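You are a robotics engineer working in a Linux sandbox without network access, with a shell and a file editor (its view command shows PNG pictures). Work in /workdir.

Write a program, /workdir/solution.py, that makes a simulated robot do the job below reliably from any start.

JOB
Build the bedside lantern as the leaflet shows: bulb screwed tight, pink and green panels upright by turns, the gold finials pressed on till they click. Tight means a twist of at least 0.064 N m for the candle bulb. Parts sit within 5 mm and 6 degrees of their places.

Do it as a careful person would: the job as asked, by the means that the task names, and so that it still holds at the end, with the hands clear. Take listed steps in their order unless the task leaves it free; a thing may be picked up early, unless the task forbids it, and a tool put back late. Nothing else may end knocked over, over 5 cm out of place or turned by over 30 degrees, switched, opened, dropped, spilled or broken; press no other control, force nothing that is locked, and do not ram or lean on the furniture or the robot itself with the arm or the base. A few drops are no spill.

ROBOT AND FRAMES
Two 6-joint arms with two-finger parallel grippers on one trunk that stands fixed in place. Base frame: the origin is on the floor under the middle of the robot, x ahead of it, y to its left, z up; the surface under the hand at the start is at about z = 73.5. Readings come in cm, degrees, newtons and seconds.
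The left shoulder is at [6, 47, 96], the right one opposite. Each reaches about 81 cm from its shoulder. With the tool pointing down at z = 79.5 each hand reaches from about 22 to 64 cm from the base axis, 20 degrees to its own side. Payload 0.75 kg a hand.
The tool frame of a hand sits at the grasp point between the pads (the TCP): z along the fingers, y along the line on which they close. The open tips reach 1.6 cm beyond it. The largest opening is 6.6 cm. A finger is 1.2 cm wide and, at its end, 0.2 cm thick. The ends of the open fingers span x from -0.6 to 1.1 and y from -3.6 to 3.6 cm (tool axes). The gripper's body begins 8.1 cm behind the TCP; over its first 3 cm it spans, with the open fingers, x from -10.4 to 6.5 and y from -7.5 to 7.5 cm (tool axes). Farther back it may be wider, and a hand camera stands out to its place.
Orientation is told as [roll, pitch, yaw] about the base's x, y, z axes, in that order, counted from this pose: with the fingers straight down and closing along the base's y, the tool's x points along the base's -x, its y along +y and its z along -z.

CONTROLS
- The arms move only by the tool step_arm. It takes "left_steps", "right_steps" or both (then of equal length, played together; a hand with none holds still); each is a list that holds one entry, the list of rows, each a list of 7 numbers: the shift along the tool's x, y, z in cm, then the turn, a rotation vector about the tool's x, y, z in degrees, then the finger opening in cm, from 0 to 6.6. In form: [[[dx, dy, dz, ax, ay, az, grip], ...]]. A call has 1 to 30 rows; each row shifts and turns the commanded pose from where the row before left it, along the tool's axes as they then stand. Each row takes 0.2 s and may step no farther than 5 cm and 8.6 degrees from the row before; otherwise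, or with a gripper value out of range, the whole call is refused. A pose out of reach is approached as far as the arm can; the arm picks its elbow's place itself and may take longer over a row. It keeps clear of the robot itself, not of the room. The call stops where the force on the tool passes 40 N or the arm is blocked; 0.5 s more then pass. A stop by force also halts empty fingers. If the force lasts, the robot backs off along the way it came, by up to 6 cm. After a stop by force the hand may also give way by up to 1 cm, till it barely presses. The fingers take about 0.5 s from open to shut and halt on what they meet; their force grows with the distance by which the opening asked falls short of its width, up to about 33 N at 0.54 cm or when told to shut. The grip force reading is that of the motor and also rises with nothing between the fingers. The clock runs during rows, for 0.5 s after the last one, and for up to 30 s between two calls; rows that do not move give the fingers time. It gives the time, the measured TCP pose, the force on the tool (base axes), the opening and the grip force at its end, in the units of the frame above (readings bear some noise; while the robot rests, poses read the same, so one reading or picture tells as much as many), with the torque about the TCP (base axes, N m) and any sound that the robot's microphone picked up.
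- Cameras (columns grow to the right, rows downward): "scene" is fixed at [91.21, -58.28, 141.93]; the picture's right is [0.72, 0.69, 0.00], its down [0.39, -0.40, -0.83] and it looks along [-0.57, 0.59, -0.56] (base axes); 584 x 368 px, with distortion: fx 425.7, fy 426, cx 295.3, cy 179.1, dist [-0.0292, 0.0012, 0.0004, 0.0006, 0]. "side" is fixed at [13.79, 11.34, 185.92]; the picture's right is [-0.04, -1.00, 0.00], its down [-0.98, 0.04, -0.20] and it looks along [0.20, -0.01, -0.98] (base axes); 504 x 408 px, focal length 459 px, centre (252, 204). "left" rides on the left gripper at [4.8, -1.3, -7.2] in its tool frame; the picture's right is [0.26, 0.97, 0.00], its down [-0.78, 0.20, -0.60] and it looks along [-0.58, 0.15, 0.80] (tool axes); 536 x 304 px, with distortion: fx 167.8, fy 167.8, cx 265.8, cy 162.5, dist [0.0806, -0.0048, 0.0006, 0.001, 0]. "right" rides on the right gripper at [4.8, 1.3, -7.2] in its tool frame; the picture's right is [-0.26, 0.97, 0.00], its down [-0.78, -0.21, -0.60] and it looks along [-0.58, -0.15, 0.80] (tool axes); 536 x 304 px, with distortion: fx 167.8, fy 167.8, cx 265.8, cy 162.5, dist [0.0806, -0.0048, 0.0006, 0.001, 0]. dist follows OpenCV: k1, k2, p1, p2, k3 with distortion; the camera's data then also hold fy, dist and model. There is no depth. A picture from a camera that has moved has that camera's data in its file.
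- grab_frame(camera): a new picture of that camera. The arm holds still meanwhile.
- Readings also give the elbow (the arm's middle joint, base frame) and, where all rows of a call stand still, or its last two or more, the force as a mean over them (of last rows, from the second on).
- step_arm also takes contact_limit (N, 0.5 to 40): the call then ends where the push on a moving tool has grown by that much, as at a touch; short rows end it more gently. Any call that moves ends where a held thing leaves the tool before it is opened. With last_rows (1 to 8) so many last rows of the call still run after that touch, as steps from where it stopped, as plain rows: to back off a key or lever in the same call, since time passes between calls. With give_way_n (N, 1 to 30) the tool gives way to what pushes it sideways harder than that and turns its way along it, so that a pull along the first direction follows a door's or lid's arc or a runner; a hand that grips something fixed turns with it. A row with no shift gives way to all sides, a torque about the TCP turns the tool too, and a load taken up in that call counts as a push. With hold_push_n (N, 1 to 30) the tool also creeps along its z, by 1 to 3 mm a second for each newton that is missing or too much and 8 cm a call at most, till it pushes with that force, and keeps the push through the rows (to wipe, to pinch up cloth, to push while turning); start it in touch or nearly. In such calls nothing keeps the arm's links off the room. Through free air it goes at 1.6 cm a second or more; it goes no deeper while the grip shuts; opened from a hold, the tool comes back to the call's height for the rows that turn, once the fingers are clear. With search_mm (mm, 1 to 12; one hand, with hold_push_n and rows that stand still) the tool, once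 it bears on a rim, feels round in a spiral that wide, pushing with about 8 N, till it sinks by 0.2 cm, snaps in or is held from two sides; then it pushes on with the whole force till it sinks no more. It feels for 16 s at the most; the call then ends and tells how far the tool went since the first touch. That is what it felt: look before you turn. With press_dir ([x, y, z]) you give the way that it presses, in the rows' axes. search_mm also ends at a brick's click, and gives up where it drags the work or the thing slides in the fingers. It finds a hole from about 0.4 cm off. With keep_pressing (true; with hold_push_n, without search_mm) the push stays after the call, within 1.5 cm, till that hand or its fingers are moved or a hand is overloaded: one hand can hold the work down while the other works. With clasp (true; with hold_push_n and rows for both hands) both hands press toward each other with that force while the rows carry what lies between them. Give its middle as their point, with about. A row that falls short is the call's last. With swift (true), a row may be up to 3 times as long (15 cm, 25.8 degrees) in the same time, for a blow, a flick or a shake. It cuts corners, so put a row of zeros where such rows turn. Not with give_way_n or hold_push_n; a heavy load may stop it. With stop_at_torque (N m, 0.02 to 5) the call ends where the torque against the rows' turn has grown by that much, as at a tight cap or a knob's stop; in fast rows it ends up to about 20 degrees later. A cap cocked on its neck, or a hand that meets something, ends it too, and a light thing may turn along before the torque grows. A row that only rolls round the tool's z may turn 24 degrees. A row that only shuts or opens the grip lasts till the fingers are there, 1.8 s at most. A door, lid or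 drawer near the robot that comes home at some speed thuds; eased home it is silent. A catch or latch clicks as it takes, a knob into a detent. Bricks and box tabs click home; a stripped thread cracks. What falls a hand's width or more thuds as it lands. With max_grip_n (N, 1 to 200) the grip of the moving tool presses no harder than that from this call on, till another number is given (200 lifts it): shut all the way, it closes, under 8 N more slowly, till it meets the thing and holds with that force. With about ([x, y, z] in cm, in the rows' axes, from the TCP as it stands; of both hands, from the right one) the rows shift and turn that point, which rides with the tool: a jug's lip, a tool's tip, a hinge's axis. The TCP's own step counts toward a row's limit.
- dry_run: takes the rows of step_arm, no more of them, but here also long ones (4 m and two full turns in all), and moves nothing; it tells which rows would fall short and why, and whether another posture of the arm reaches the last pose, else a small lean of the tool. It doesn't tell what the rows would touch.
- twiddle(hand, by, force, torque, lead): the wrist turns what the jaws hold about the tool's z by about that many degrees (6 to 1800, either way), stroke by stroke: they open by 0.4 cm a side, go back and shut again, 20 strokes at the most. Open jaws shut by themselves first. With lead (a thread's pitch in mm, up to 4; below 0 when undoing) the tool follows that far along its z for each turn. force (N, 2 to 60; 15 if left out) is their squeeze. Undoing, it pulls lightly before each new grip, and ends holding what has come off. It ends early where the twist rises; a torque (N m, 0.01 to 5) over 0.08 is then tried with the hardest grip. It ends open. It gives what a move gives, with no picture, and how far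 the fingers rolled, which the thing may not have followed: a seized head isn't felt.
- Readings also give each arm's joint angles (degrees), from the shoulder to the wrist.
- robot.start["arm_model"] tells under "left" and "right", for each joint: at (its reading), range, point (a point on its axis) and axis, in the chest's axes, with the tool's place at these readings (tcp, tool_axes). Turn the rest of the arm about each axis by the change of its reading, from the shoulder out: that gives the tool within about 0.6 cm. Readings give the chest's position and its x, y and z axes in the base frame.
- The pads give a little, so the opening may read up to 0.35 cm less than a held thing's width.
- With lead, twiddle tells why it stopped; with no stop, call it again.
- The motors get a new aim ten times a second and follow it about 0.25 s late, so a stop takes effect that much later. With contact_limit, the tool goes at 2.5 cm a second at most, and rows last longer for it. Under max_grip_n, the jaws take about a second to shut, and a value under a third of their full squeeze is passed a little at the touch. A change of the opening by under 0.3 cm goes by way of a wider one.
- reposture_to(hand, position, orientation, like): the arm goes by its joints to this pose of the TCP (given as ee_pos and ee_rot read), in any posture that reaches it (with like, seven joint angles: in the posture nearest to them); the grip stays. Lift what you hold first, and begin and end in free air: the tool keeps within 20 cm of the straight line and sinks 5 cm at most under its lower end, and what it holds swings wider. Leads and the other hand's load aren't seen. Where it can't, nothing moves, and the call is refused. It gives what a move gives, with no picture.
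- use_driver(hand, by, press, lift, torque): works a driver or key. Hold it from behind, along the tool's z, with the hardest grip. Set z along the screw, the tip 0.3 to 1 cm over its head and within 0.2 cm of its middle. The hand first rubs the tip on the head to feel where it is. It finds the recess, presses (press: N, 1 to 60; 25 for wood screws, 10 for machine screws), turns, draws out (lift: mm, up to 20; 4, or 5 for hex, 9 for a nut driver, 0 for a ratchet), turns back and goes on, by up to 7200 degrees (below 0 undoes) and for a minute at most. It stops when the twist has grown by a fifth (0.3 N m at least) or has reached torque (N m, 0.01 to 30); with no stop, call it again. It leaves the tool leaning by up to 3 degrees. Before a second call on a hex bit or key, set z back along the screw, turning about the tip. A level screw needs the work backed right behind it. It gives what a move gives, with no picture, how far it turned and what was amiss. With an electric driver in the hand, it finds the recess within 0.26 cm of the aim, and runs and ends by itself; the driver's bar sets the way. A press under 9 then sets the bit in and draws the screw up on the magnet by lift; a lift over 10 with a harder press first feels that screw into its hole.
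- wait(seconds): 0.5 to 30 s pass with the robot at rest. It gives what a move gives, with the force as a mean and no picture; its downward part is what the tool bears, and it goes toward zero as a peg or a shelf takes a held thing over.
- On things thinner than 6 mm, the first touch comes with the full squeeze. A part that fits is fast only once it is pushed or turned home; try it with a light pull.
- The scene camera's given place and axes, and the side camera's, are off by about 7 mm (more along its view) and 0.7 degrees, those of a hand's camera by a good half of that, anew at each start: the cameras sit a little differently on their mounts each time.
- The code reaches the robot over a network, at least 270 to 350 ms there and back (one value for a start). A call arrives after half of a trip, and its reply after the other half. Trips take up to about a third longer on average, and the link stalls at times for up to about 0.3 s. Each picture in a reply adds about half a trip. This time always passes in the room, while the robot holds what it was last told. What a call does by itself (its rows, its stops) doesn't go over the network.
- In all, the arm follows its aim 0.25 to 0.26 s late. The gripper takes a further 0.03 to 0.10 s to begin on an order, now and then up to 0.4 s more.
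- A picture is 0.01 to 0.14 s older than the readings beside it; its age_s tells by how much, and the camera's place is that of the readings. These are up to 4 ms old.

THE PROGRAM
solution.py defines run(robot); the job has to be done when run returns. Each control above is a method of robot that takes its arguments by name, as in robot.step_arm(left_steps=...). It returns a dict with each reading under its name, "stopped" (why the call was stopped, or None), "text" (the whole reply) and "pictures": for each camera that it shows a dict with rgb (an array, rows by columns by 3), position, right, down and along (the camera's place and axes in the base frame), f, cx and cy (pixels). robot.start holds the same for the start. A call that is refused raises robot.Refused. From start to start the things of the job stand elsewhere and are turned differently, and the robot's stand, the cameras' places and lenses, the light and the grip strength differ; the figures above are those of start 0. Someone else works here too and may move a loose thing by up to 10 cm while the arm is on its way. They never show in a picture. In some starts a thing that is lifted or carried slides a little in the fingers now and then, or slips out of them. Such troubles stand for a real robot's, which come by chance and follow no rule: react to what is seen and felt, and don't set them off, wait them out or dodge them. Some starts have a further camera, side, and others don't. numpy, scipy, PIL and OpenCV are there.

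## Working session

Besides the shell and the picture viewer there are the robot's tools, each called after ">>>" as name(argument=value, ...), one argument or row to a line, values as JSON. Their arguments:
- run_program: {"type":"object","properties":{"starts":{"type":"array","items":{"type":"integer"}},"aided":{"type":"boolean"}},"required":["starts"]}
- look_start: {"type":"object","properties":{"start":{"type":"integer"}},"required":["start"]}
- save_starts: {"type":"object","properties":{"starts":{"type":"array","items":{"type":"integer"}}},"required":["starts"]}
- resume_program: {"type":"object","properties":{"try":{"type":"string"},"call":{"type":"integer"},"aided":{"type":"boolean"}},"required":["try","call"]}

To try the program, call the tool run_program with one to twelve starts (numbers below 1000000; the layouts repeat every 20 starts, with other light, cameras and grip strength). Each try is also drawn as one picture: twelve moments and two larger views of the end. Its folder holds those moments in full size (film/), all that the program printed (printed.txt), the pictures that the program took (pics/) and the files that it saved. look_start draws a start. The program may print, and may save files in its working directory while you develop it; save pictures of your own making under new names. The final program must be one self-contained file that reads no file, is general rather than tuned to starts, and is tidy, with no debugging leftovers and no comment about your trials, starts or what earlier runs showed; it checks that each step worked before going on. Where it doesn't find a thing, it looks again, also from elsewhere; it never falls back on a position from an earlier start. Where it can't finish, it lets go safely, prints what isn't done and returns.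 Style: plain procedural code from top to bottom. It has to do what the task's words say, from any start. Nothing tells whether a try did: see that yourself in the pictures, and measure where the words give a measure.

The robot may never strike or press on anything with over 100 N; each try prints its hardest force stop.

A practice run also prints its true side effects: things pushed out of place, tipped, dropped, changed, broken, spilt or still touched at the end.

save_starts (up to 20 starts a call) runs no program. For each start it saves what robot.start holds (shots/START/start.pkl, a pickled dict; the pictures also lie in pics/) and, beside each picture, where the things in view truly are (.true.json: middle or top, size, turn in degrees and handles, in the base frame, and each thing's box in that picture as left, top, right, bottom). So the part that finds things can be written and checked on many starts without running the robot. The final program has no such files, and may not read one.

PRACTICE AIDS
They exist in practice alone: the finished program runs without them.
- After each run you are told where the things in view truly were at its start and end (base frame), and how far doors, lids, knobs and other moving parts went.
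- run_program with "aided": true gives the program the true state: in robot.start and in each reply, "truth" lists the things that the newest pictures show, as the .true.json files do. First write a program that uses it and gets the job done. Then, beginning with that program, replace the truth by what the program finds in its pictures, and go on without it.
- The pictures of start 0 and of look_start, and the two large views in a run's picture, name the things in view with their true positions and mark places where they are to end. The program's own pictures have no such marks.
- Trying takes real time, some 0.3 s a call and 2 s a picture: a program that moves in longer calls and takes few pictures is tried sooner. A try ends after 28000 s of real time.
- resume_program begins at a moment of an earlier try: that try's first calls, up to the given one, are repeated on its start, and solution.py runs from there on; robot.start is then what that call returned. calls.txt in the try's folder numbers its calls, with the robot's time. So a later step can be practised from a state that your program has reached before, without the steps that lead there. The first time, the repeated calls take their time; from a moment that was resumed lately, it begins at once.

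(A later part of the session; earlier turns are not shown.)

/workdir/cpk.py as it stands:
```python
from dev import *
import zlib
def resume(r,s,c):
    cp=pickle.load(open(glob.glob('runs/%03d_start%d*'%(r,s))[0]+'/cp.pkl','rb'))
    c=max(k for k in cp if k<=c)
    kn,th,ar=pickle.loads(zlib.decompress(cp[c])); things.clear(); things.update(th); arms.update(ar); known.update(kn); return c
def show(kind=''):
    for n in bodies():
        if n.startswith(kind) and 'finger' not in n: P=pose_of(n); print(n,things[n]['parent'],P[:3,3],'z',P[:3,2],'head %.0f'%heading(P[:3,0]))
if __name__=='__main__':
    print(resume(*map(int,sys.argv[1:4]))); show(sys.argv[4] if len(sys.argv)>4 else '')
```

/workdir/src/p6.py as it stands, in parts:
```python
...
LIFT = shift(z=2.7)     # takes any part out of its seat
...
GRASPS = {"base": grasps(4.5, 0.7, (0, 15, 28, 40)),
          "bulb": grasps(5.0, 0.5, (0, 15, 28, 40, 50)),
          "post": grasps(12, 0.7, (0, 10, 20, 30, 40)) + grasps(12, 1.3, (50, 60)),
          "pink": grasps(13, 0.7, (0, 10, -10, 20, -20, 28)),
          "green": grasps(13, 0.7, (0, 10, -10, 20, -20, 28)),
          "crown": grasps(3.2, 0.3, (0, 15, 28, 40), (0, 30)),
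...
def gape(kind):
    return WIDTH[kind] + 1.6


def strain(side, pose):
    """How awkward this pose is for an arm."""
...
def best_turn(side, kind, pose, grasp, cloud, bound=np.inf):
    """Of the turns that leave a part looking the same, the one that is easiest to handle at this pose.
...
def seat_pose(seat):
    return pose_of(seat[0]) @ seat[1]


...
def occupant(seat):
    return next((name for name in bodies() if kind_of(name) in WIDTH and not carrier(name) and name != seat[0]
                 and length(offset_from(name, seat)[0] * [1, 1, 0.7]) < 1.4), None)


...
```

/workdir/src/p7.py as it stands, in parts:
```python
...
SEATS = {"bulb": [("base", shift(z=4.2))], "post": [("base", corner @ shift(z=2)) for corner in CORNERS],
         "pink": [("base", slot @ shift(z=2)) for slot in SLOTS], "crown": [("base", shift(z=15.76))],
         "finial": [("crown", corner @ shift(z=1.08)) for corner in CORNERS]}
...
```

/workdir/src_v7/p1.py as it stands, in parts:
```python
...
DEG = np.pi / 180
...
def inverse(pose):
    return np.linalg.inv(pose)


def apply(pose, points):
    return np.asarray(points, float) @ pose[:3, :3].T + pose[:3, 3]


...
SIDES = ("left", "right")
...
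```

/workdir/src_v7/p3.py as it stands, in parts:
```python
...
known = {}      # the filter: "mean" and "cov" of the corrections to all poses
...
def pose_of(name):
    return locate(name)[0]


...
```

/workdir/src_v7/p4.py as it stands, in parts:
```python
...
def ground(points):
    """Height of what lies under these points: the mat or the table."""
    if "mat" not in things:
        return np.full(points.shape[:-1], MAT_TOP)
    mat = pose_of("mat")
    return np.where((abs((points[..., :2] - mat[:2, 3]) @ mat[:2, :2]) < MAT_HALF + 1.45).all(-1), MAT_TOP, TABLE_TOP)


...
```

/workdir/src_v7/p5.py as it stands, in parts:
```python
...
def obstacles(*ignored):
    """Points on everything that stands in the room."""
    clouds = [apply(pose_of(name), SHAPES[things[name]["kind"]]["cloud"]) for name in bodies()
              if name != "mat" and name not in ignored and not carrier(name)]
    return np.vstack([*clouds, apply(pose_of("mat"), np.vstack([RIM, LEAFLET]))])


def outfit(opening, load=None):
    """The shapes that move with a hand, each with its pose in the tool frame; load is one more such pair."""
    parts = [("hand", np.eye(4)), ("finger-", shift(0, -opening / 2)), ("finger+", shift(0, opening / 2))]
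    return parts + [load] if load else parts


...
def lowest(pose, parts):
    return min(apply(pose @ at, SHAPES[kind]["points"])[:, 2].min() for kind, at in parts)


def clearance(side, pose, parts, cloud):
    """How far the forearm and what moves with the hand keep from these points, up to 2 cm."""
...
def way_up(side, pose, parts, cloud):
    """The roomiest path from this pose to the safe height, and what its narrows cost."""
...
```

```bash
cd /workdir && cat src/p6.py
```

```text
# ---------------------------------------------------------------- choosing grasps

LIFT = shift(z=2.7)     # takes any part out of its seat
WIDTH = {"base": 2.68, "bulb": 3.54, "post": 1.4, "pink": 0.42, "green": 0.42, "crown": 2.3, "finial": 1.8}
DEPTH = {"base": 0.6, "bulb": 1.2, "post": 2.0, "pink": 1.5, "green": 1.5, "crown": 2.3, "finial": 1.2}
SYMMETRY = {"base": 20, "bulb": 20, "post": 20, "pink": 180, "green": 180, "crown": 60, "finial": 20}
GLASS_GRIP = 20


def grasps(height, beyond, tilts, turns=(0,)):
    """Tool poses in a part's frame: the pads meet its axis at this height, so far beyond the TCP."""
    return [shift(z=height) @ spin(angle) @ pitch(-tilt) @ DOWN @ shift(-0.1, 0, -beyond)
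            for tilt in tilts for angle in turns]


GRASPS = {"base": grasps(4.5, 0.7, (0, 15, 28, 40)),
          "bulb": grasps(5.0, 0.5, (0, 15, 28, 40, 50)),
          "post": grasps(12, 0.7, (0, 10, 20, 30, 40)) + grasps(12, 1.3, (50, 60)),
          "pink": grasps(13, 0.7, (0, 10, -10, 20, -20, 28)),
          "green": grasps(13, 0.7, (0, 10, -10, 20, -20, 28)),
          "crown": grasps(3.2, 0.3, (0, 15, 28, 40), (0, 30)),
          "finial": grasps(1.15, 0.9, (0, 15, 28, 40, -15, -28, -40)) + grasps(1.15, 1.2, (48, 58, -48, -58))}


def kind_of(name):
    return name.split()[0]


def gape(kind):
    return WIDTH[kind] + 1.6


def strain(side, pose):
    """How awkward this pose is for an arm."""
    if not reachable(side, pose):
        return np.inf
    _, _, _, roll, bend, twist = joints_for(side, pose) / DEG
    return ((max(0, stretch(side, pose) - 56) / 4) ** 2 + (roll / 70) ** 2 + (twist / 200) ** 2
            + (max(0, 30 - bend) / 15) ** 2 + (8 * pose[2, 1]) ** 2)


def best_turn(side, kind, pose, grasp, cloud, bound=np.inf):
    """Of the turns that leave a part looking the same, the one that is easiest to handle at this pose.

    Gives the cost and the turn."""
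    turns, best = turned(0, 360, SYMMETRY[kind]), (bound, None)
    strains = [max(strain(side, pose @ each @ grasp), strain(side, LIFT @ pose @ each @ grasp)) for each in turns]
    for k in np.argsort(strains):
        cost, hand = strains[k], pose @ turns[k] @ grasp
        if cost >= best[0] - 0.05:
            break
        room = clearance(side, hand, outfit(gape(kind)), cloud)
        cost += max(0, 1 - room) ** 2 + 20 * max(0, 0.15 - min(room, lowest(hand, outfit(0)) - ground(pose[:3, 3])))
        if cost < best[0]:
            cost += way_up(side, LIFT @ hand, outfit(WIDTH[kind], (kind, inverse(grasp))), cloud)[0]
        if cost < best[0]:
            best = cost, turns[k]
    return best if best[1] is not None else (np.inf, None)


def seat_pose(seat):
    return pose_of(seat[0]) @ seat[1]


def offset_from(name, seat):
    """Where a part's foot is, seen from a seat, and by how many degrees it leans from it."""
    relative = inverse(seat_pose(seat)) @ pose_of(name)
    return relative[:3, 3], np.arccos(min(1, relative[2, 2])) / DEG


def occupant(seat):
    return next((name for name in bodies() if kind_of(name) in WIDTH and not carrier(name) and name != seat[0]
                 and length(offset_from(name, seat)[0] * [1, 1, 0.7]) < 1.4), None)


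def best_move(kind, sources, seat, bound=12):
    """The easiest way to take one of the sources (name -> pose) to a seat: cost, side, name and grasp."""
    best, cloud = (bound, None, None, None), obstacles(occupant(seat), "base" * (kind == "base"))
    clouds = {name: obstacles(name) for name in sources}
    for grasp, side in itertools.product(GRASPS[kind], SIDES):
        cost = 1.5 * (1 + grasp[2, 2])
        near = [name for name, pose in sources.items() if length(pose[:3, 3] - SHOULDER[side]) < 82]
        if near and cost < best[0]:
            cost += best_turn(side, kind, seat_pose(seat), grasp, cloud, best[0] - cost)[0]
        for name in near:
            if cost < best[0] - 0.05:
                more, each = best_turn(side, kind, sources[name], grasp, clouds[name], best[0] - cost)
                if each is not None:
                    best = cost + more, side, name, each @ grasp
    return best


def next_move(names, seat, relays):
    """Side, part, grasp and seat of the next move toward filling a seat, by way of a relay if need be."""
    kind, sources = kind_of(names[0]), {name: pose_of(name) for name in names}
    best = *best_move(kind, sources, seat), seat
    for relay in relays:
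        if best[0] > 2.5:
            onward = 2 + best_move(kind, {"": seat_pose(relay)}, seat, best[0] - 2)[0]
            if onward < best[0]:
                cost, *move = best_move(kind, sources, relay, best[0] - onward)
                if move[0]:
                    best = onward + cost, *move, relay
    note("plan", best[0], best[1], best[2], "relay" * (best[4] is not seat), best[1] and np.arccos(-best[3][2, 2]) / DEG)
    if best[1] is None:
        raise Trouble(f"there is no way to bring the {names[0]} to its place")
    return best[1:]


def free_spots(margin, room, count, *ignored):
    """Seats on the mat, well apart, with this much room round them: those nearest to both arms."""
    spots = np.array([[x, y, 0] for x in np.arange(margin - MAT_HALF[0], MAT_HALF[0] - margin, 1.5) for y in range(-30, 31)])
    world = apply(pose_of("mat"), spots)[:, :2]
    cloud = obstacles(*ignored)
    cost = np.maximum(*(length(world - SHOULDER[side][:2]) for side in SIDES))
    cost[KDTree(cloud[(cloud[:, 2] > MAT_TOP + 0.1) & (cloud[:, 2] < SAFE_HEIGHT), :2]).query(world)[0] < room] = np.inf
    seats = []
    while len(seats) < count and cost.min() < np.inf:
        seats.append(("mat", shift(*spots[np.argmin(cost)])))
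        cost[length(spots - spots[np.argmin(cost)]) < 4] = np.inf
    return seats


# ---------------------------------------------------------------- picking and placing

NUDGES = [(0, 0), (0, 0), (0, 0.22), (0, -0.22), (0.2, 0), (-0.2, 0), (0, 0), (0.15, 0.35), (-0.15, -0.35)]
SKEW = 20       # degrees by which a panel is turned out of line while it passes the posts and their sockets


def doubt(name):
    """The spread by which a thing may have shifted unseen."""
    if carrier(name):
        return np.array([0.35, 0, 0.5, 3, 5, 3] if name == "crown" else [0.35, 0, 0.5, 0, 5, 0])
    return np.array([0.5, 0.5, 0, 0, 0, 8] if loose(name) else [0.15, 0.15, 0.4, 3, 3, 2])


def refit(name, pictures):
    """Fits a thing anew, as if it had shifted, and keeps the fit if it is clearly better.  Tells whether it is."""
    saved, share = snapshot(), agreement([name], pictures)[1]
    loosen(name, doubt(name))
    for picture in pictures:
        learn_from(picture, [name])
    better = agreement([name], pictures)[1]
    note("again", name, share, better, known["mean"][things[name]["slot"]] - saved[0][things[name]["slot"]])
    if better < max(0.5, share + 0.12):
        go_back(saved)
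    return better >= max(0.5, share + 0.12)


def inspect(robot, side, *names, free=True):
    """Looks, also with a hand that watches the base, and makes sure that things are where they are taken to be."""
    names = [name for name in names if name not in (None, "mat")]
    for name in names:
        loosen(name, doubt(name) * (0.03 if carrier(name) else 0.1))
    cameras = [OTHER[side]] * ("base" in names and arms[OTHER[side]]["watching"]) + [side]
    pictures = [look(robot, camera, free) for camera in cameras]
    note("inspect", *["%s %.0f/%.2f" % (name, *picture["match"].get(name, (0, 0))) for name in names for picture in pictures])
    for name in names:
        matches = np.array([picture["match"].get(name, (0, 0)) for picture in pictures])
        due, met = matches[:, 0].sum(), matches.prod(1).sum()
        if due < 8 or met > due * (0.8 if carrier(name) else 0.55) or (name == "bulb" and "base" in names):
            continue
        if refit(name, pictures) or carrier(name) or (due < 30 and not loose(name)):
            continue
        if met < 0.3 * due / (1 + known["faint"].count(name)):
            known["faint"].append(name)
            raise Trouble(f"the {name} isn't where it was")
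    return pictures


def reach_for(robot, side, name, grasp):
    """Brings the open hand round a part, from above and in stages, looking at each."""
    kind, planned, pictures = kind_of(name), pose_of(name) @ grasp, []
    parts = outfit(gape(kind))
    make_room(robot, OTHER[side], pose_of(name)[:3, 3])
    cross(robot, side, way_up(side, planned, parts, obstacles())[1][-1], gape(kind))
    for stage in range(5):
        pictures += inspect(robot, side, name)
        if kind == "finial" and loose(name) and stage == 1:
            try_rests(name, pictures, 0.06)
        goal = pose_of(name) @ grasp
        if length(rotation_of(inverse(planned) @ goal)) > 20 * DEG or stretch(side, goal) > REACH + 0.5:
            raise Trouble(f"the {name} doesn't lie as it seemed")
        miss = (inverse(goal) @ pose_of(side))[:3, 3]
        note("at", name, miss)
        if length(miss) < 0.25 or stage == 4:
            break
        path = way_up(side, goal, parts, obstacles())[1] if stage == 0 else [goal]
        follow(robot, side, path[:1:-1] or path[-1:], 1.2 if stage else 2.4)


def holding(side, kind):
    return 0.72 * WIDTH[kind] - 0.1 < arms[side]["opening"] < WIDTH[kind] + 0.3


def shut(robot, side, name):
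    kind = kind_of(name)
    set_grip(robot, side, 0, max_grip_n=GLASS_GRIP if kind == "bulb" else 200)
    note("opening", arms[side]["opening"])
    if not holding(side, kind):
        set_grip(robot, side, gape(kind))
        raise Trouble(f"the fingers missed the {name}")


def open_up(robot, side, kind):
    """Eases the push, then opens the fingers."""
    arm = arms[side]
    arm["way"] = np.zeros(6)
    rows = rows_to(side, command_for(side, arm["angles"]))
    arm["grip"] = gape(kind)
    play(robot, side, rows + [[0, 0, 0, 0, 0, 0, arm["grip"]]])


def check_load(robot, side, *others, free=True):
    name = arms[side]["held"]
    if not holding(side, kind_of(name)):
        raise Trouble(f"the {name} has slipped out of the fingers")
    inspect(robot, side, name, *others, free=free)


def take(robot, side, name, grasp):
    """Grips a part.  The pads centre it and square it up between them."""
    kind, parent = kind_of(name), things[name]["parent"]
    reach_for(robot, side, name, grasp)
    shut(robot, side, name)
    arms[side].update(held=name, origin=(parent, inverse(pose_of(parent)) @ pose_of(name)))
    miss = inverse(pose_of(side)) @ pose_of(name) @ grasp
    held = shift(*miss[:3, 3] * [1, 0, 1]) @ turn(rotation_of(miss) * [0, 1, kind not in PANELS]) @ inverse(grasp)
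    spread = [0.08, 0.04, 0.08, 2, 2, 2] if kind == "crown" else [0.08, 0.04, 0.08, 0.4, 0.8, 0.5]
    declare(name, spread, kind, side, held, np.array([0, 0, 0.7]))


def pick(robot, side, name, grasp):
    take(robot, side, name, grasp)
    follow(robot, side, [LIFT @ pose_of(side)], 1.2)
    check_load(robot, side)
    note("held", known["mean"][things[name]["slot"]])


def hand_at(side, target, height, skew=0):
    """Tool pose that has the held part at this height over a target pose."""
    return shift(z=height) @ target @ spin(skew) @ inverse(load_of(side)[1])


def bring(robot, side, seat):
    """Carries the held part to just over a seat.  Gives the seat, turned as the part is."""
    arm, name = arms[side], arms[side]["held"]
    kind = kind_of(name)
    if seat[0] == "base":
        watch(robot, OTHER[side])
    else:
        make_room(robot, OTHER[side], seat_pose(seat)[:3, 3])
    for stage in range(2):
        load, cloud = load_of(side), obstacles()
        each = best_turn(side, kind, seat_pose(seat), inverse(load[1]), cloud)[1]
        if each is None:
            known["goal"] = arm["origin"]
            raise Trouble(f"the {name} can't be brought to its place as it is held")
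        hands = {skew: hand_at(side, seat_pose(seat) @ each, LIFT[2, 3], skew)
                 for skew in ((SKEW, -SKEW) if kind in PANELS else (0,))}
        arm["skew"] = min(hands, key=lambda skew: (strain(side, hands[skew]), stretch(side, hands[skew])))
        path = way_up(side, hands[arm["skew"]], outfit(WIDTH[kind], load), cloud)[1]
        if stage == 0 or abs(joints_for(side, path[-1]) - arm["angles"]).max() > 10 * DEG:
            cross(robot, side, path[-1])
        if stage == 1:
            follow(robot, side, path[:1:-1] or path[-1:], 2.4)
        check_load(robot, side, seat[0])
    return seat[0], seat[1] @ each


def hover(robot, side, seat):
    """Brings the held part from above to just over a seat, and checks it there."""
    name, skew = arms[side]["held"], arms[side]["skew"]
    height = DEPTH[kind_of(name)] + (1.0 if skew else 0.6)
    for _ in range(3):
        heights = [height + 0.8] * int(offset_from(name, seat)[0][2] < height + 0.4) + [height]
        follow(robot, side, [hand_at(side, seat_pose(seat), each, skew) for each in heights], 0.9)
        check_load(robot, side, seat[0])
        foot, lean = offset_from(name, seat)
        note("hover", foot, lean, known["mean"][things[name]["slot"]])
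        if length(foot[:2]) < 0.35 and foot[2] > height - 0.45:
            break


def square_up(robot, side, seat):
    """Takes a skewed panel down between two sockets and wiggles it into line; their round sides centre it.

    Gives the shift of the aim that keeps the panel right over the slot."""
    def path(*steps):
        return [hand_at(side, seat_pose(seat) @ shift(*trim + along * X), 1.65, share * arms[side]["skew"])
                for share, along in steps]

    def miss():
        return offset_from(arms[side]["held"], seat)[0] * [1, 1, 0]

    trim = np.zeros(3)
    follow(robot, side, path((1, 0), (0.3, 0)), 0.7)
    note("skewed", offset_from(arms[side]["held"], seat)[0], arms[side]["force"])
    trim -= 0.6 * miss()
    follow(robot, side, path((0.1, 0.25), (0, -0.25), (0, 0)), 0.25, True)
    for _ in range(3):
        if abs(miss()[1]) < 0.11:
            break
        note("trim", offset_from(arms[side]["held"], seat)[0])
        trim -= 0.7 * miss()
        follow(robot, side, path((0, 0)), 0.25, True)
    note("square", offset_from(arms[side]["held"], seat)[0], arms[side]["force"])
    return trim


def lower(robot, side, seat, trim):
    """Lowers the held part in short steps, so that it can only bear lightly on a rim.  Tells if it went in."""
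    name = arms[side]["held"]
    depth = DEPTH[kind_of(name)]
    height = depth - 0.4
    for k in itertools.count():
        follow(robot, side, [hand_at(side, seat_pose(seat) @ shift(*trim), height)], 0.5, k > 0 or trim.any())
        foot = offset_from(name, seat)[0]
        lag = max(0, foot[2] - height)
        note("lower", height, foot, arms[side]["force"])
        if known["snapped"] or height < 0 or lag > 0.55:
            return known["snapped"] or (foot[2] < min(0.8, depth - 0.5) and length(foot[:2]) < 0.55)
        height = -0.2 - lag if foot[2] < depth - 0.6 else height - (0.3 if foot[2] > depth - 0.15 else 0.6)


def press_home(robot, side):
    """Pushes the held finial on ever harder, till it snaps.  Tells whether it did."""
    for force in (7, 12, 17, 22):
        if not known["snapped"]:
            push(robot, side, force, pose_of(arms[side]["held"])[:3, 3])
            note("press", pose_of(arms[side]["held"])[:3, 3], arms[side]["force"])
    return known["snapped"]


def insert(robot, side, seat):
    """Sets the held part into a seat.  Whenever it lands on the rim, it is looked at and tried anew."""
    name = arms[side]["held"]
    for nudge in NUDGES:
        nudge = apply(spin(heading(pose_of(side)[:3, 1]) - 90), [*nudge, 0])
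        nudged = seat[0], shift(*nudge @ pose_of(seat[0])[:3, :3]) @ seat[1]
        hover(robot, side, nudged)
        trim = square_up(robot, side, nudged) if arms[side]["skew"] else np.zeros(3)
        known["snapped"] = False
        if lower(robot, side, nudged, trim) and (seat[0] != "crown" or press_home(robot, side)):
            return
        loosen(name, doubt(name) * [0.15, 0.2, 0.15, 0.2, 0.25, 0.2])
    known["goal"] = arms[side]["origin"]
    raise Trouble(f"the {name} doesn't go into its place")


def let_go(robot, side, seat):
    """Leaves the held part resting in a seat, takes the hand up and looks at the part."""
    name = arms[side]["held"]
    free, sunk = seat[0] in (None, "mat"), 0.05 if kind_of(name) in PANELS else 0.25
    pose = shift(*(inverse(pose_of(seat[0])) @ pose_of(name) - seat[1])[:2, 3] * free) @ seat[1]
    declare(name, [0.2, 0.2, 0.02, 0, 0, 2] if free else [0.06, 0.06, sunk, 1.5, 1.5, 1.5], kind_of(name), seat[0], pose)
    arms[side]["held"] = None
    open_up(robot, side, kind_of(name))
    if seat[0] == "crown" and known["snapped"]:
        known["done"].add(name)
    inspect(robot, side, name, seat[0], free=False)
    rise(robot, side)
    inspect(robot, side, name, seat[0])
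    note("placed", name, *offset_from(name, seat))


def place(robot, side, seat):
    seat = bring(robot, side, seat)
    insert(robot, side, seat)
    let_go(robot, side, seat)


def press_again(robot, side, name, grasp, seat):
    """Presses home a finial that sits loose on its pin.  It is never pulled, as that could lift the crown."""
    known["snapped"] = False
    take(robot, side, name, grasp)
    press_home(robot, side)
    let_go(robot, side, (seat[0], seat[1] @ spin(heading((inverse(seat_pose(seat)) @ pose_of(name))[:3, 0]))))
```

```bash
cd /workdir && cat src/p7.py rec.py dev.py
```

```text
# ---------------------------------------------------------------- looking round

COUNTS = {"base": 1, "crown": 1, "post": 6, "green": 3, "pink": 3, "bulb": 1, "finial": 6, "ring": 1}
NAMES = {kind: [f"{kind} {k + 1}" for k in range(count)] if count > 1 else [kind] for kind, count in COUNTS.items()}
HOLDERS = {"post": "cup", "pink": "stand", "green": "stand"}
SEATS = {"bulb": [("base", shift(z=4.2))], "post": [("base", corner @ shift(z=2)) for corner in CORNERS],
         "pink": [("base", slot @ shift(z=2)) for slot in SLOTS], "crown": [("base", shift(z=15.76))],
         "finial": [("crown", corner @ shift(z=1.08)) for corner in CORNERS]}
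SEATS["green"] = SEATS["pink"]
VIEWS = {"right": [(-12, -48), (0, -44), (-13, -31), (-2, -26), (-8, -8), (7, -12)],
         "left": [(-16, 30), (-6, 35), (3, 28), (-16, 16), (-6, 19), (4, 10), (-4, 0)]}


def find_mat(robot):
    """Finds the mat that the kit lies on; if need be, looks again with the hands held higher."""
    pictures = robot.start["pictures"]
    for _ in range(3):
        for pose in proposals("mat", [prepare(pictures[camera], camera) for camera in pictures], turned(-15, 15.1, 1.5)):
            declare("mat", [1.5, 1.5, 0, 0, 0, 1.5], "mat", None, pose)
            return
        for side in SIDES:
            follow(robot, side, [leaned(side, shift(z=6) @ pose_of(side), pose_of(side)[:3, 3] - 300 * Z)])
        pictures = {camera: robot.grab_frame(camera=camera)["pictures"][camera] for camera in pictures}
    raise Trouble("the kit wasn't found")


def missing():
    return [name for kind in WIDTH for name in NAMES[kind] if name not in things]


def free_seats(kind):
    return [seat for seat in SEATS.get(kind, []) if present(seat[0]) and not occupant(seat)]


def has_gone(name, pictures):
    """Whether these pictures show that a thing is no longer at or near its place."""
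    due, share = agreement([name], pictures)
    if due < (12 if loose(name) else 30) or share > 0.45 * due / (due + 5) or refit(name, pictures):
        return False
    note("poor", name, due, share)
    if loose(name):
        return True
    return paper_of(name, pictures) != kind_of(name) if kind_of(name) in PANELS else share < 0.3


def review(pictures):
    """Brings what is known up to date with these pictures: drops what has gone, and seeks what is missing."""
    angles = {side: arms[side]["angles"] for side in SIDES}
    for name in [name for names in NAMES.values() for name in names]:
        if present(name) and not carrier(name) and name not in known["done"] and has_gone(name, pictures):
            note("gone", name)
            del things[name]
    for _ in range(2):
        for kind, names in NAMES.items():
            wanted = [name for name in names if name not in things]
            if wanted:
                find(wanted, pictures, free_seats(kind))
            for name in filter(present, wanted):
                if kind == "finial" and loose(name):
                    try_rests(name, pictures, 0.01)
                if kind in HOLDERS and f"holder of {name}" not in things:
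                    declare(f"holder of {name}", [0.1, 0.1, 0, 0, 0, 1], HOLDERS[kind], None, pose_of(name))
    for side in SIDES:
        set_angles(side, angles[side])
    note("missing", missing())


def take_views(robot, side, points, distance):
    park(robot, OTHER[side])
    pictures = []
    for point in points:
        cross(robot, side, view_of(side, point, distance), None if arms[side]["held"] else 6.6)
        pictures.append(look(robot, side))
    return pictures


def survey(robot, count):
    """Looks over the whole kit, each time from other places, and a second time if something is missing."""
    pictures = []
    for offset in (ring_of(4 * (count > 0), 0, 1, 137 * count), ring_of(4, 0, 1, 137 * count + 200)):
        for side, views in VIEWS.items():
            pictures += take_views(robot, side, apply(pose_of("mat"), [[x, y, 0] for x, y in views]) + offset, 38)
        review(pictures)
        if not missing():
            break


def look_round(robot, spot):
    """Looks closely at what is round a spot."""
    side = min(SIDES, key=lambda side: length(spot - SHOULDER[side]))
    points = np.array([[spot[0] + x, spot[1] + y, MAT_TOP] for x, y in ((-7, -9), (2, -8), (2, 8), (-7, 9))])
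    review(take_views(robot, side, points, 35))


# ---------------------------------------------------------------- the job

THREAD = 0.255      # cm that the bulb sinks in a turn
ROUNDS = 12


def farthest_first(seats, side):
    return sorted(seats, key=lambda seat: -length(seat_pose(seat)[:3, 3] - SHOULDER[side]))


def sits(kind, seat):
    """Whether a seat holds a part of this kind as it should."""
    name = occupant(seat)
    if name is None or kind_of(name) != kind or (kind == "finial" and name not in known["done"]):
        return False
    foot, lean = offset_from(name, seat)
    if kind in PANELS:      # once between the rails, a panel drops to the slot's floor and the posts centre it
        return abs(foot[1]) < 0.45 and foot[2] < 0.9 and lean < 6.5
    return length(foot[:2]) < 0.45 and foot[2] < 0.45 and lean < 5.5


def fill(robot, kind, seats):
    """Fills these seats, one after the other, with parts of a kind, and then looks whether all sit well."""
    if all(sits(kind, seat) for seat in seats):
        return
    for k, seat in enumerate(seats):
        for tries in itertools.count():
            if sits(kind, seat):
                break
            checkpoint()
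            names = [name for name in filter(present, NAMES[kind])
                     if name not in map(occupant, seats[:k]) and name not in known["done"]]
            if not names or tries > 4:
                raise Trouble(f"no {kind} could be put in its place")
            side = next((side for side in SIDES if arms[side]["held"]), None)
            if side:
                place(robot, side, known["goal"])
            elif kind == "finial" and occupant(seat):
                press_again(robot, *next_move([occupant(seat)], seat, []))
            else:
                relays = free_spots(2, 6, 5) if kind == "finial" else [other for other in free_seats(kind) if other is not seat]
                side, name, grasp, known["goal"] = next_move([occupant(seat)] if occupant(seat) else names, seat, relays)
                pick(robot, side, name, grasp)
                place(robot, side, known["goal"])
    if kind != "bulb":
        look_round(robot, seat_pose(SEATS["bulb"][0])[:3, 3])
    note("sits", [(occupant(seat), *offset_from(occupant(seat), seat)) for seat in seats if occupant(seat)])
    if not all(sits(kind, seat) for seat in seats):
        raise Trouble(f"a {kind} doesn't sit as it should")


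def put_back(robot):
    """Sets what the hands hold back where it came from."""
    for side in SIDES:
        if arms[side]["held"]:
            place(robot, side, arms[side]["origin"])


def draw_base_near(robot):
    """Slides the empty base to where both arms can work on it, if it stands far off."""
    def remoteness(pose):
        return max(length(pose[:2, 3] - SHOULDER[side][:2]) + 6 * (side == "left") for side in SIDES)
    spots = free_spots(9.5, 11.5, 1, "base")
    if len(family("base")) > 1 or not spots or remoteness(pose_of("base")) < max(69, remoteness(seat_pose(spots[0])) + 2):
        return
    put_back(robot)
    side, _, grasp, goal = next_move(["base"], spots[0], [])
    reach_for(robot, side, "base", grasp)
    shut(robot, side, "base")
    start, way = pose_of(side), (seat_pose(goal) - pose_of("base"))[:3, 3] * [1, 1, 0]
    follow(robot, side, [shift(*way * k / 4) @ start for k in range(1, 5)], 0.6)
    things["base"]["pivot"] = things["base"]["pivot"] + (pose_of(side) - start)[:3, 3] * [1, 1, 0]
    loosen("base", doubt("base"))
    open_up(robot, side, "base")
    inspect(robot, side, "base", free=False)
    rise(robot, side)
    inspect(robot, side, "base")
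    note("drawn", pose_of("base")[:3, 3], seat_pose(goal)[:3, 3])


def stroke(robot, side):
    """Turns the gripped bulb on, pressing it lightly, till the twist rises.  Gives the degrees turned."""
    arm = arms[side]
    push(robot, side, 4, pose_of(side)[:3, 3])
    before, step = arm["angles"][5], shift(z=THREAD * 8 / 360) @ spin(8)
    rows = [row for _ in range(30) for row in rows_to(side, arm["command"] @ step)]
    reply = call(robot, "step_arm", **{side + "_steps": [rows]}, stop_at_torque=0.1)
    if reply["stopped"]:
        resume_control(robot, side)
    note("stroke", (arm["angles"][5] - before) / DEG, reply[side + "_moment"], arm["force"], arm["opening"])
    return (arm["angles"][5] - before) / DEG * SIGN[side]


def tighten(robot):
    """Screws the bulb in, stroke by stroke, till it has sunk and twice won't turn on."""
    checkpoint()
    side = min(SIDES, key=lambda side: length(pose_of("base")[:3, 3] - SHOULDER[side]))
    seat, stops = SEATS["bulb"][0], 0

    def start_pose():
        axis = apply(seat_pose(seat), [0, 0, offset_from("bulb", seat)[0][2] + 5.5])
        return leaned(side, hand_over(side, axis, 0, 120), axis)

    reach_for(robot, side, "bulb", inverse(pose_of("bulb")) @ start_pose())
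    for _ in range(12):
        shut(robot, side, "bulb")
        degrees = stroke(robot, side)
        open_up(robot, side, "bulb")
        things["bulb"]["pivot"] = things["bulb"]["pivot"] - Z * THREAD * degrees / 360
        loosen("base", [0.2, 0.2, 0, 0, 0, 8])
        follow(robot, side, [start_pose()], 3.6)
        inspect(robot, side, "bulb", "base")
        stops = stops + 1 if degrees < (200 if stops == 0 else 60) else 0
        note("bulb", *offset_from("bulb", seat), pose_of("base")[:2, 3], heading(pose_of("base")[:3, 0]))
        if stops >= 2 and offset_from("bulb", seat)[0][2] < -0.5:
            known["done"].add("bulb")
            rise(robot, side)
            return
        follow(robot, side, [start_pose()], 1.2)
    raise Trouble("the bulb doesn't get tight")


def panel_seats(kind):
    """Every other slot: pink begins with the slot that is hardest to reach."""
    farthest = farthest_first(SEATS[kind], "left")[0]
    first = known.setdefault("first slot", [seat is farthest for seat in SEATS[kind]].index(True))
    return farthest_first(SEATS[kind][(first + PANELS.index(kind)) % 2::2], "left")


def build(robot):
    """Takes the leaflet's steps in their order, passing over what is done."""
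    if not present("base"):
        raise Trouble("the base wasn't found")
    if "bulb" not in known["done"]:
        draw_base_near(robot)
        fill(robot, "bulb", SEATS["bulb"])
        tighten(robot)
    if "crown" not in known["done"]:
        fill(robot, "post", farthest_first(SEATS["post"], "left"))
        for kind in PANELS:
            fill(robot, kind, panel_seats(kind))
        fill(robot, "crown", SEATS["crown"])
        known["done"].update(family("base")[1:])
    if not present("crown"):
        raise Trouble("the crown isn't to be seen")
    fill(robot, "finial", farthest_first(SEATS["finial"], "right"))


def draw_back(robot):
    """Takes the hands up, clear of everything, and forgets what has slipped out of them."""
    for side in SIDES:
        name = arms[side]["held"]
        if name and not holding(side, kind_of(name)):
            arms[side]["held"] = None
            del things[name]
        elif name and kind_of(name) == "finial":
            for seat in free_seats("finial"):
                if arms[side]["held"] and length(offset_from(name, seat)[0]) < 0.5:
                    let_go(robot, side, seat)
        elif not name and arms[side]["grip"] == 0:
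            set_grip(robot, side, min(6.6, arms[side]["opening"] + 1.6))
        rise(robot, side)


def recover(robot, count):
    """After a trouble: finds out anew where things are."""
    spot = pose_of(known["busy"])[:3, 3]
    draw_back(robot)
    look_round(robot, spot)
    if missing():
        survey(robot, count)
    for side in SIDES:
        if arms[side]["held"]:
            loosen(arms[side]["held"], 0.3 * doubt(arms[side]["held"]))


def set_down(robot, side):
    """Lays what a hand holds on a free part of the mat."""
    spots = free_spots(4, 8, 1) or free_spots(2, 2, 1)
    parts = outfit(arms[side]["opening"], load_of(side))
    path = rising(side, leaned(side, hand_over(side, seat_pose(spots[0])[:3, 3] + 15 * Z), seat_pose(spots[0])[:3, 3]), parts, 0)
    cross(robot, side, path[-1])
    follow(robot, side, [shift(z=MAT_TOP - lowest(path[0], parts)) @ path[0]], 1.0)
    name, arms[side]["held"] = arms[side]["held"], None
    del things[name]
    open_up(robot, side, kind_of(name))


def wind_up(robot):
    """Sets down what is still held, and takes the hands clear."""
    try:
        draw_back(robot)
        put_back(robot)
    except Trouble as trouble:
        print(f"While putting a part back: {trouble}.")
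    for side in SIDES:
        try:
            if arms[side]["held"]:
                set_down(robot, side)
            park(robot, side)
        except Trouble as trouble:
            print(f"While taking the {side} hand clear: {trouble}.")


def not_done():
    """The steps of the job that aren't known to be done."""
    steps = ["bulb"] * ("bulb" not in known["done"])
    for kind in ("post", *PANELS, "crown", "finial"):
        if sum(present(seat[0]) and sits(kind, seat) for seat in SEATS[kind]) < COUNTS[kind]:
            steps.append(kind)
    return steps


def run(robot):
    set_up(robot.start)
    for count in range(ROUNDS):
        try:
            if "mat" not in things:
                for side in SIDES:
                    resume_control(robot, side)
                find_mat(robot)
                survey(robot, 0)
            else:
                recover(robot, count)
            build(robot)
            break
        except Trouble as trouble:
            note("TROUBLE", trouble)
            print(f"Trouble: {trouble}.")
    if "mat" in things:
        wind_up(robot)
    print("Not done: " + ", ".join(not_done()) + "." if not_done() else "The lantern is built.")


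import pickle, time, copy, traceback, base64, zlib
LOG = []
_CP = {}
def _strip(reply):
    out = dict(reply)
    if "pictures" in out:
        out["pictures"] = {k: {**p, "rgb": cv2.imencode(".png", p["rgb"], [cv2.IMWRITE_PNG_COMPRESSION, 1])[1]} for k, p in out["pictures"].items()}
    return out
def _snap():
    return dict(mean=known["mean"].copy(), sd=np.sqrt(abs(np.diag(known["cov"]))), things=copy.deepcopy(things), arms=copy.deepcopy(arms))
def note(*a):
    with np.printoptions(precision=2, suppress=True, linewidth=200):
        line = "[%d %.0fs] " % (len(LOG) - 1, _T[0]) + " ".join(("%.2f" % x) if isinstance(x, (float, np.floating)) else str(x) for x in a)
    with open("notes.txt", "a") as f: f.write(line + "\n")
_T = [0]; _T0 = [0]; CAP = 2100
def checkpoint():
    _CP[len(LOG) - 1] = zlib.compress(pickle.dumps((known, things, arms)))
    note("CHECKPOINT")
class Spy:
    def __init__(self, robot):
        self._r = robot; self.start = robot.start; self.Refused = robot.Refused
        LOG.append(dict(name="start", kw={}, out=_strip(robot.start)))
    def __getattr__(self, name):
        def f(**kw):
            pre = copy.deepcopy(arms)
            if _T[0] - _T0[0] > CAP or time.process_time() > 600: raise RuntimeError("dev cap")
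            try: out = getattr(self._r, name)(**kw)
            except self._r.Refused as e:
                note("REFUSED", name, e); raise
            LOG.append(dict(name=name, kw=kw, out=_strip(out), arms=pre))
            _T[0] = out.get("time", _T[0])
            odd = [l for l in out.get("text", "").split("\n") if not l.startswith(("left_", "right_", "chest", "time", "left joints", "right joints"))] if name not in ("grab_frame", "dry_run") else []
            if odd: note(name, odd)
            return out
        return f
_look = look
def look(robot, side, *a, **k):
    before = known["mean"].copy()
    picture = _look(robot, side, *a, **k)
    LOG[-1]["snaps"] = {side: dict(_snap(), before=before, match=picture.get("match"))}
    return picture
_run = run
def run(robot):
    t = time.process_time()
    try:
        robot = Spy(robot)
        if "RESUME" in globals():
            LOG.extend([dict(name="", kw={}, out={})] * RESUME[0])
            kn, th, ar = pickle.loads(zlib.decompress(base64.b64decode(RESUME[1])))
            things.update(th); arms.update(ar); known.update(kn)
            globals().get("experiment", build)(robot)
        else: _run(robot)
    except Exception:
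        note(traceback.format_exc()); print(traceback.format_exc()[-200:])
    finally:
        note("cpu", time.process_time() - t)
        pickle.dump(LOG, open("log.pkl", "wb"))
        pickle.dump(_CP, open("cp.pkl", "wb"))
import sys,time
from util import load,truth,log,pic,sheet,save,up,gam,ortho,virt
import pickle,glob
for f in sorted(glob.glob('/workdir/src/p[0-9].py')): exec(compile(open(f).read(),f,'exec'))
np.set_printoptions(precision=2,suppress=True,linewidth=190)
KIND={'lantern base':'base','lantern post':'post','plum blossom panel':'pink','bamboo panel':'green','gold finial':'finial','lantern crown':'crown'}
def overlay(picture,camera,k=2,box=None,g=.65,names=None):
    names=names or bodies(); e=outlines(picture,pose_of(camera),names)
    eye,world,outward,rows=place_edges(e,names,camera)
    im=gam(up(picture['rgb'],k),g).copy()
    if len(world):
        off,found=seek_edges(picture,eye,world,outward,e,np.full(len(world),2.5))
        for u,o,f in zip(project(picture,eye,world)[0],off,found):
            col=(0,255,0) if f and abs(o)<.6 else (255,255,0) if f and o>0 else (0,200,255) if f else (255,0,255)
            cv2.circle(im,(int((u[0]+.5)*k*8-4),int((u[1]+.5)*k*8-4)),6,col,-1,cv2.LINE_AA,3)
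    return im if box is None else im[box[1]*k:box[3]*k,box[0]*k:box[2]*k]
def from_truth(s,sp=.05):
    n={}
    for t in truth(s):
        k=KIND[t['name']]; n[k]=n.get(k,0)+1; name=k if k in('base','crown') else f'{k} {n[k]}'
        yaw=t['yaw']+(0 if k in('base','crown') else 0)
        P=shift(*t['centre'][:2],t['foot_top_z'][0])@spin(yaw)
        declare(name,[sp,sp,0,0,0,.7 if k not in('post','finial') else 0],k,None,P)
        if k=='post': declare(f'cup {n[k]}',[sp,sp,0,0,0,0],'cup',None,P)
        if k in('pink','green'): declare(f'stand {k} {n[k]}',[sp,sp,0,0,0,.7],'stand',None,P)
def at_picture(side,picture):
    T=camera_pose(picture)@inverse(things[side+' camera']['pose']); set_angles(side,joints_for(side,T))
def st(n): return known['mean'][things[n]['slot']]
def sd(n): return np.sqrt(np.diag(known['cov']))[things[n]['slot']]
def restore(f='t1.pkl'):
    P,th,cov=pickle.load(open(f,'rb')); set_up(log('003')[0][2]); things.update(th); known['cov']=cov; return P
def goto(P,i):
    m,a,side,p,rep=P[i]; take_readings(rep); known['mean']=m.copy(); arms[side]['angles']=a; return side,p
def zoom(p,camera,at,size=6,px=500,names=None,upv=Z,dots=True,g=.6):
    eye=pose_of(camera); at=np.array(at,float); a=at-eye[:3,3]; D=length(a); a=a/D; r=unit(np.cross(a,upv)); dn=np.cross(a,r)
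    U,V=np.meshgrid(*[(np.arange(px)-px/2+.5)/px*size]*2)
    im=gam(sample(p['rgb'],project(p,eye,at+U[...,None]*r+V[...,None]*dn)[0]),g).copy()
    if dots:
        names=names or bodies(); e=outlines(p,eye,names); _,W,O,_=place_edges(e,names,camera); W=W-eye[:3,3]; W=W/(W@a)[:,None]*D
        for w in W:
            u=np.array([w@r,w@dn])/size*px+px/2-.5
            if abs(u).max()<3000: cv2.circle(im,(int(u[0]*8),int(u[1]*8)),10,(0,255,0),-1,cv2.LINE_AA,3)
    return im
def unstrip(o):
    if 'pictures' in o:
        for p in o['pictures'].values():
            if p['rgb'].ndim<3: p['rgb']=cv2.imdecode(p['rgb'],cv2.IMREAD_COLOR)
    return o
def folder(r,s=None): return sorted(glob.glob(f'/workdir/runs/{r:03d}_start{s}' if s is not None else f'/workdir/runs/{r:03d}_*'))[0]
def rlog(r,s=None):
    L=pickle.load(open(folder(r,s)+'/log.pkl','rb')); unstrip(L[0]['out']); return L
def rpic(L,i): c,p=list(unstrip(L[i]['out'])['pictures'].items())[0]; return prepare(p,c)
def jump(L,i):
    cam,S=list(L[i]['snaps'].items())[0]
    things.clear(); things.update(S['things']); arms.update(S['arms']); known['mean']=S['mean'].copy(); known['cov']=np.diag(S['sd']**2)
    return cam,rpic(L,i)
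def shots(L): return [i for i,l in enumerate(L) if l['name']=='grab_frame']
def scat(x,y,c=None,title='',size=(300,260)):
    im=np.full((size[1],size[0],3),255,np.uint8); x=np.array(x,float);y=np.array(y,float); c=np.zeros(len(x),int) if c is None else np.unique(c,return_inverse=True)[1]
    cols=[(0,0,255),(255,0,0),(0,160,0),(200,150,0),(180,0,180),(0,180,180),(0,0,0),(120,120,120)]
    x0,x1,y0,y1=x.min(),x.max()+1e-9,y.min(),y.max()+1e-9; f=lambda a,b:(int(10+(a-x0)/(x1-x0)*(size[0]-20)),int(size[1]-18-(b-y0)/(y1-y0)*(size[1]-40)))
    cv2.line(im,f(x0,0),f(x1,0),(200,200,200))
    for a,b,k in zip(x,y,c): cv2.circle(im,f(a,b),1,cols[k%8],-1)
    cv2.putText(im,'%s y %.2f..%.2f'%(title,y0,y1),(2,13),0,.45,(0,0,0)); cv2.putText(im,'x %.2f..%.2f'%(x0,x1),(2,size[1]-3),0,.45,(0,0,0)); im[:,-1]=0; im[-1]=0
    return im
def note(*a): print(*[("%.2f"%x) if isinstance(x,(float,np.floating)) else x for x in a])
def checkpoint(): pass
def wire(p,camera,at,size,px,segs,upv,g=.5):
    im=zoom(p,camera,at,size,px,None,upv,False,g); eye=pose_of(camera); a=np.array(at)-eye[:3,3]; D=length(a); a=a/D; r=unit(np.cross(a,upv)); dn=np.cross(a,r)
    for col,W in segs:
        W=np.array(W)-eye[:3,3]; W=W/(W@a)[:,None]*D; u=np.c_[W@r,W@dn]/size*px+px/2-.5
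        cv2.polylines(im,[(u*8).astype(np.int32)],False,col,1,cv2.LINE_AA,3)
    return im
def panel_wire(n):
    T=pose_of(n); return [((0,255,0),apply(T,[[-2.93,y,13.5],[-2.93,y,0],[2.93,y,0],[2.93,y,13.5],[-2.93,y,13.5]])) for y in(-.21,.21)]
```

```bash
cd /workdir && cat > d1.py <<'E'
from cpk import *
print(resume(18,107,736)); show('finial'); show('crown'); show('mat')
n='finial 6'; P=pose_of(n); print('ground',ground(P[:3,3]), 'mid', apply(P,1.1*Z), 'in mat', apply(inverse(pose_of('mat')),apply(P,[[0,0,0],[0,0,1.1],[0,0,2.3]])))
seats=[s for s in SEATS['finial'] if not occupant(s)]
print([seat_pose(s)[:3,3] for s in seats], known['berth'])
cloud=obstacles(n)
for side in SIDES:
  for g in GRASPS['finial']:
    tilt=np.arccos(-g[2,2])/DEG*np.sign(g[0,2])
    c1=best_turn(side,'finial',seat_pose(seats[0]),g,obstacles())[0]
    c2,e=best_turn(side,'finial',P,g,cloud)
    s=''
    if e is not None:
        h=P@e@g; s='strain %.2f room %.2f low %.2f up %.2f toolz %s'%(max(strain(side,h),strain(side,LIFT@h)),clearance(side,h,outfit(gape('finial')),cloud),lowest(h,outfit(0))-ground(P[:3,3]),way_up(side,LIFT@h,outfit(1.8,('finial',inverse(g))),cloud)[0],h[:3,2])
    print(side,'%.0f'%tilt,'seat %.2f src %.2f'%(c1,c2),s)
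E
python d1.py; tail -30 runs/018_start107/notes.txt | cut -c1-200
```

```text
736
finial 1 crown [44.1   2.54 91.36] z [0.01 0.   1.  ] head -169
finial 2 crown [37.13  6.37 91.41] z [-0.01 -0.    1.  ] head -109
finial 3 crown [44.2  -5.54 91.4 ] z [ 0.02 -0.    1.  ] head -129
finial 4 crown [30.23  2.27 91.19] z [-0. -0.  1.] head -89
finial 5 crown [37.39 -9.62 91.38] z [ 0.01 -0.01  1.  ] head -49
finial 6 None [ 43.41 -44.97  74.32] z [ 0.06 -1.    0.  ] head -87
crown base [37.23 -1.63 90.3 ] z [ 0.   -0.01  1.  ] head 91
mat None [42.67 -0.93 74.4 ] z [0. 0. 1.] head -1
ground 74.4 mid [ 43.47 -46.07  74.32] in mat [[  1.29 -44.02  -0.08]
 [  1.36 -45.12  -0.08]
 [  1.45 -46.32  -0.08]]
[array([30.36, -5.73, 91.37])] 0.0
left 0 seat inf src inf 
left 15 seat 0.77 src inf 
left 28 seat 0.80 src inf 
left 40 seat 0.70 src inf 
left -15 seat 1.30 src inf 
left -28 seat 1.13 src inf 
left -40 seat 1.11 src inf 
left 48 seat 1.00 src inf 
left 58 seat 1.50 src inf 
left -48 seat 1.10 src inf 
left -58 seat 1.88 src inf 
right 0 seat 0.72 src inf 
right 15 seat 0.76 src 159.29 strain 0.68 room 0.31 low -7.76 up 0.00 toolz [-0.05  0.96 -0.26]
right 28 seat 0.71 src 100.03 strain 0.59 room 0.23 low -4.79 up 0.01 toolz [-0.05  0.88 -0.47]
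right 40 seat 1.11 src 40.61 strain 0.51 room 0.43 low -1.84 up 0.04 toolz [-0.04  0.76 -0.64]
right -15 seat 0.65 src 90.99 strain 1.27 room 0.33 low -4.31 up 0.00 toolz [-0.05  0.96 -0.26]
right -28 seat 0.56 src 46.73 strain 1.16 room 0.40 low -2.11 up 0.00 toolz [-0.05  0.88 -0.47]
right -40 seat 0.85 src 26.97 strain 1.04 room 0.44 low -1.13 up 0.08 toolz [-0.04  0.76 -0.64]
right 48 seat 0.94 src 17.02 strain 0.44 room 0.56 low -0.67 up 0.00 toolz [-0.04  0.67 -0.74]
right 58 seat 1.25 src 16.83 strain 0.35 room 0.66 low -0.67 up 0.00 toolz [-0.03  0.53 -0.85]
right -48 seat 0.77 src 22.92 strain 0.93 room 0.61 low -0.94 up 0.00 toolz [-0.04  0.67 -0.74]
right -58 seat 0.84 src 22.45 strain 0.78 room 0.65 low -0.93 up 0.00 toolz [-0.03  0.53 -0.85]
[769 1406s] TROUBLE there is no way to bring the finial 6 to its place
[777 1424s] missing []
[777 1424s] CHECKPOINT
[777 1424s] plan 12 None None  None
[777 1424s] TROUBLE there is no way to bring the finial 6 to its place
[785 1442s] missing []
[785 1442s] CHECKPOINT
[785 1442s] plan 12 None None  None
[785 1442s] TROUBLE there is no way to bring the finial 6 to its place
[793 1460s] missing []
[793 1460s] CHECKPOINT
[793 1460s] plan 12 None None  None
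[793 1460s] TROUBLE there is no way to bring the finial 6 to its place
[801 1477s] missing []
[801 1477s] CHECKPOINT
[801 1477s] plan 12 None None  None
[801 1477s] TROUBLE there is no way to bring the finial 6 to its place
[809 1494s] missing []
[809 1494s] CHECKPOINT
[809 1494s] plan 12 None None  None
[809 1494s] TROUBLE there is no way to bring the finial 6 to its place
[817 1511s] missing []
[817 1511s] CHECKPOINT
[817 1511s] plan 12 None None  None
[817 1511s] TROUBLE there is no way to bring the finial 6 to its place
[825 1528s] missing []
[825 1528s] CHECKPOINT
[825 1528s] plan 12 None None  None
[825 1528s] TROUBLE there is no way to bring the finial 6 to its place
[826 1540s] cpu 230.61
```

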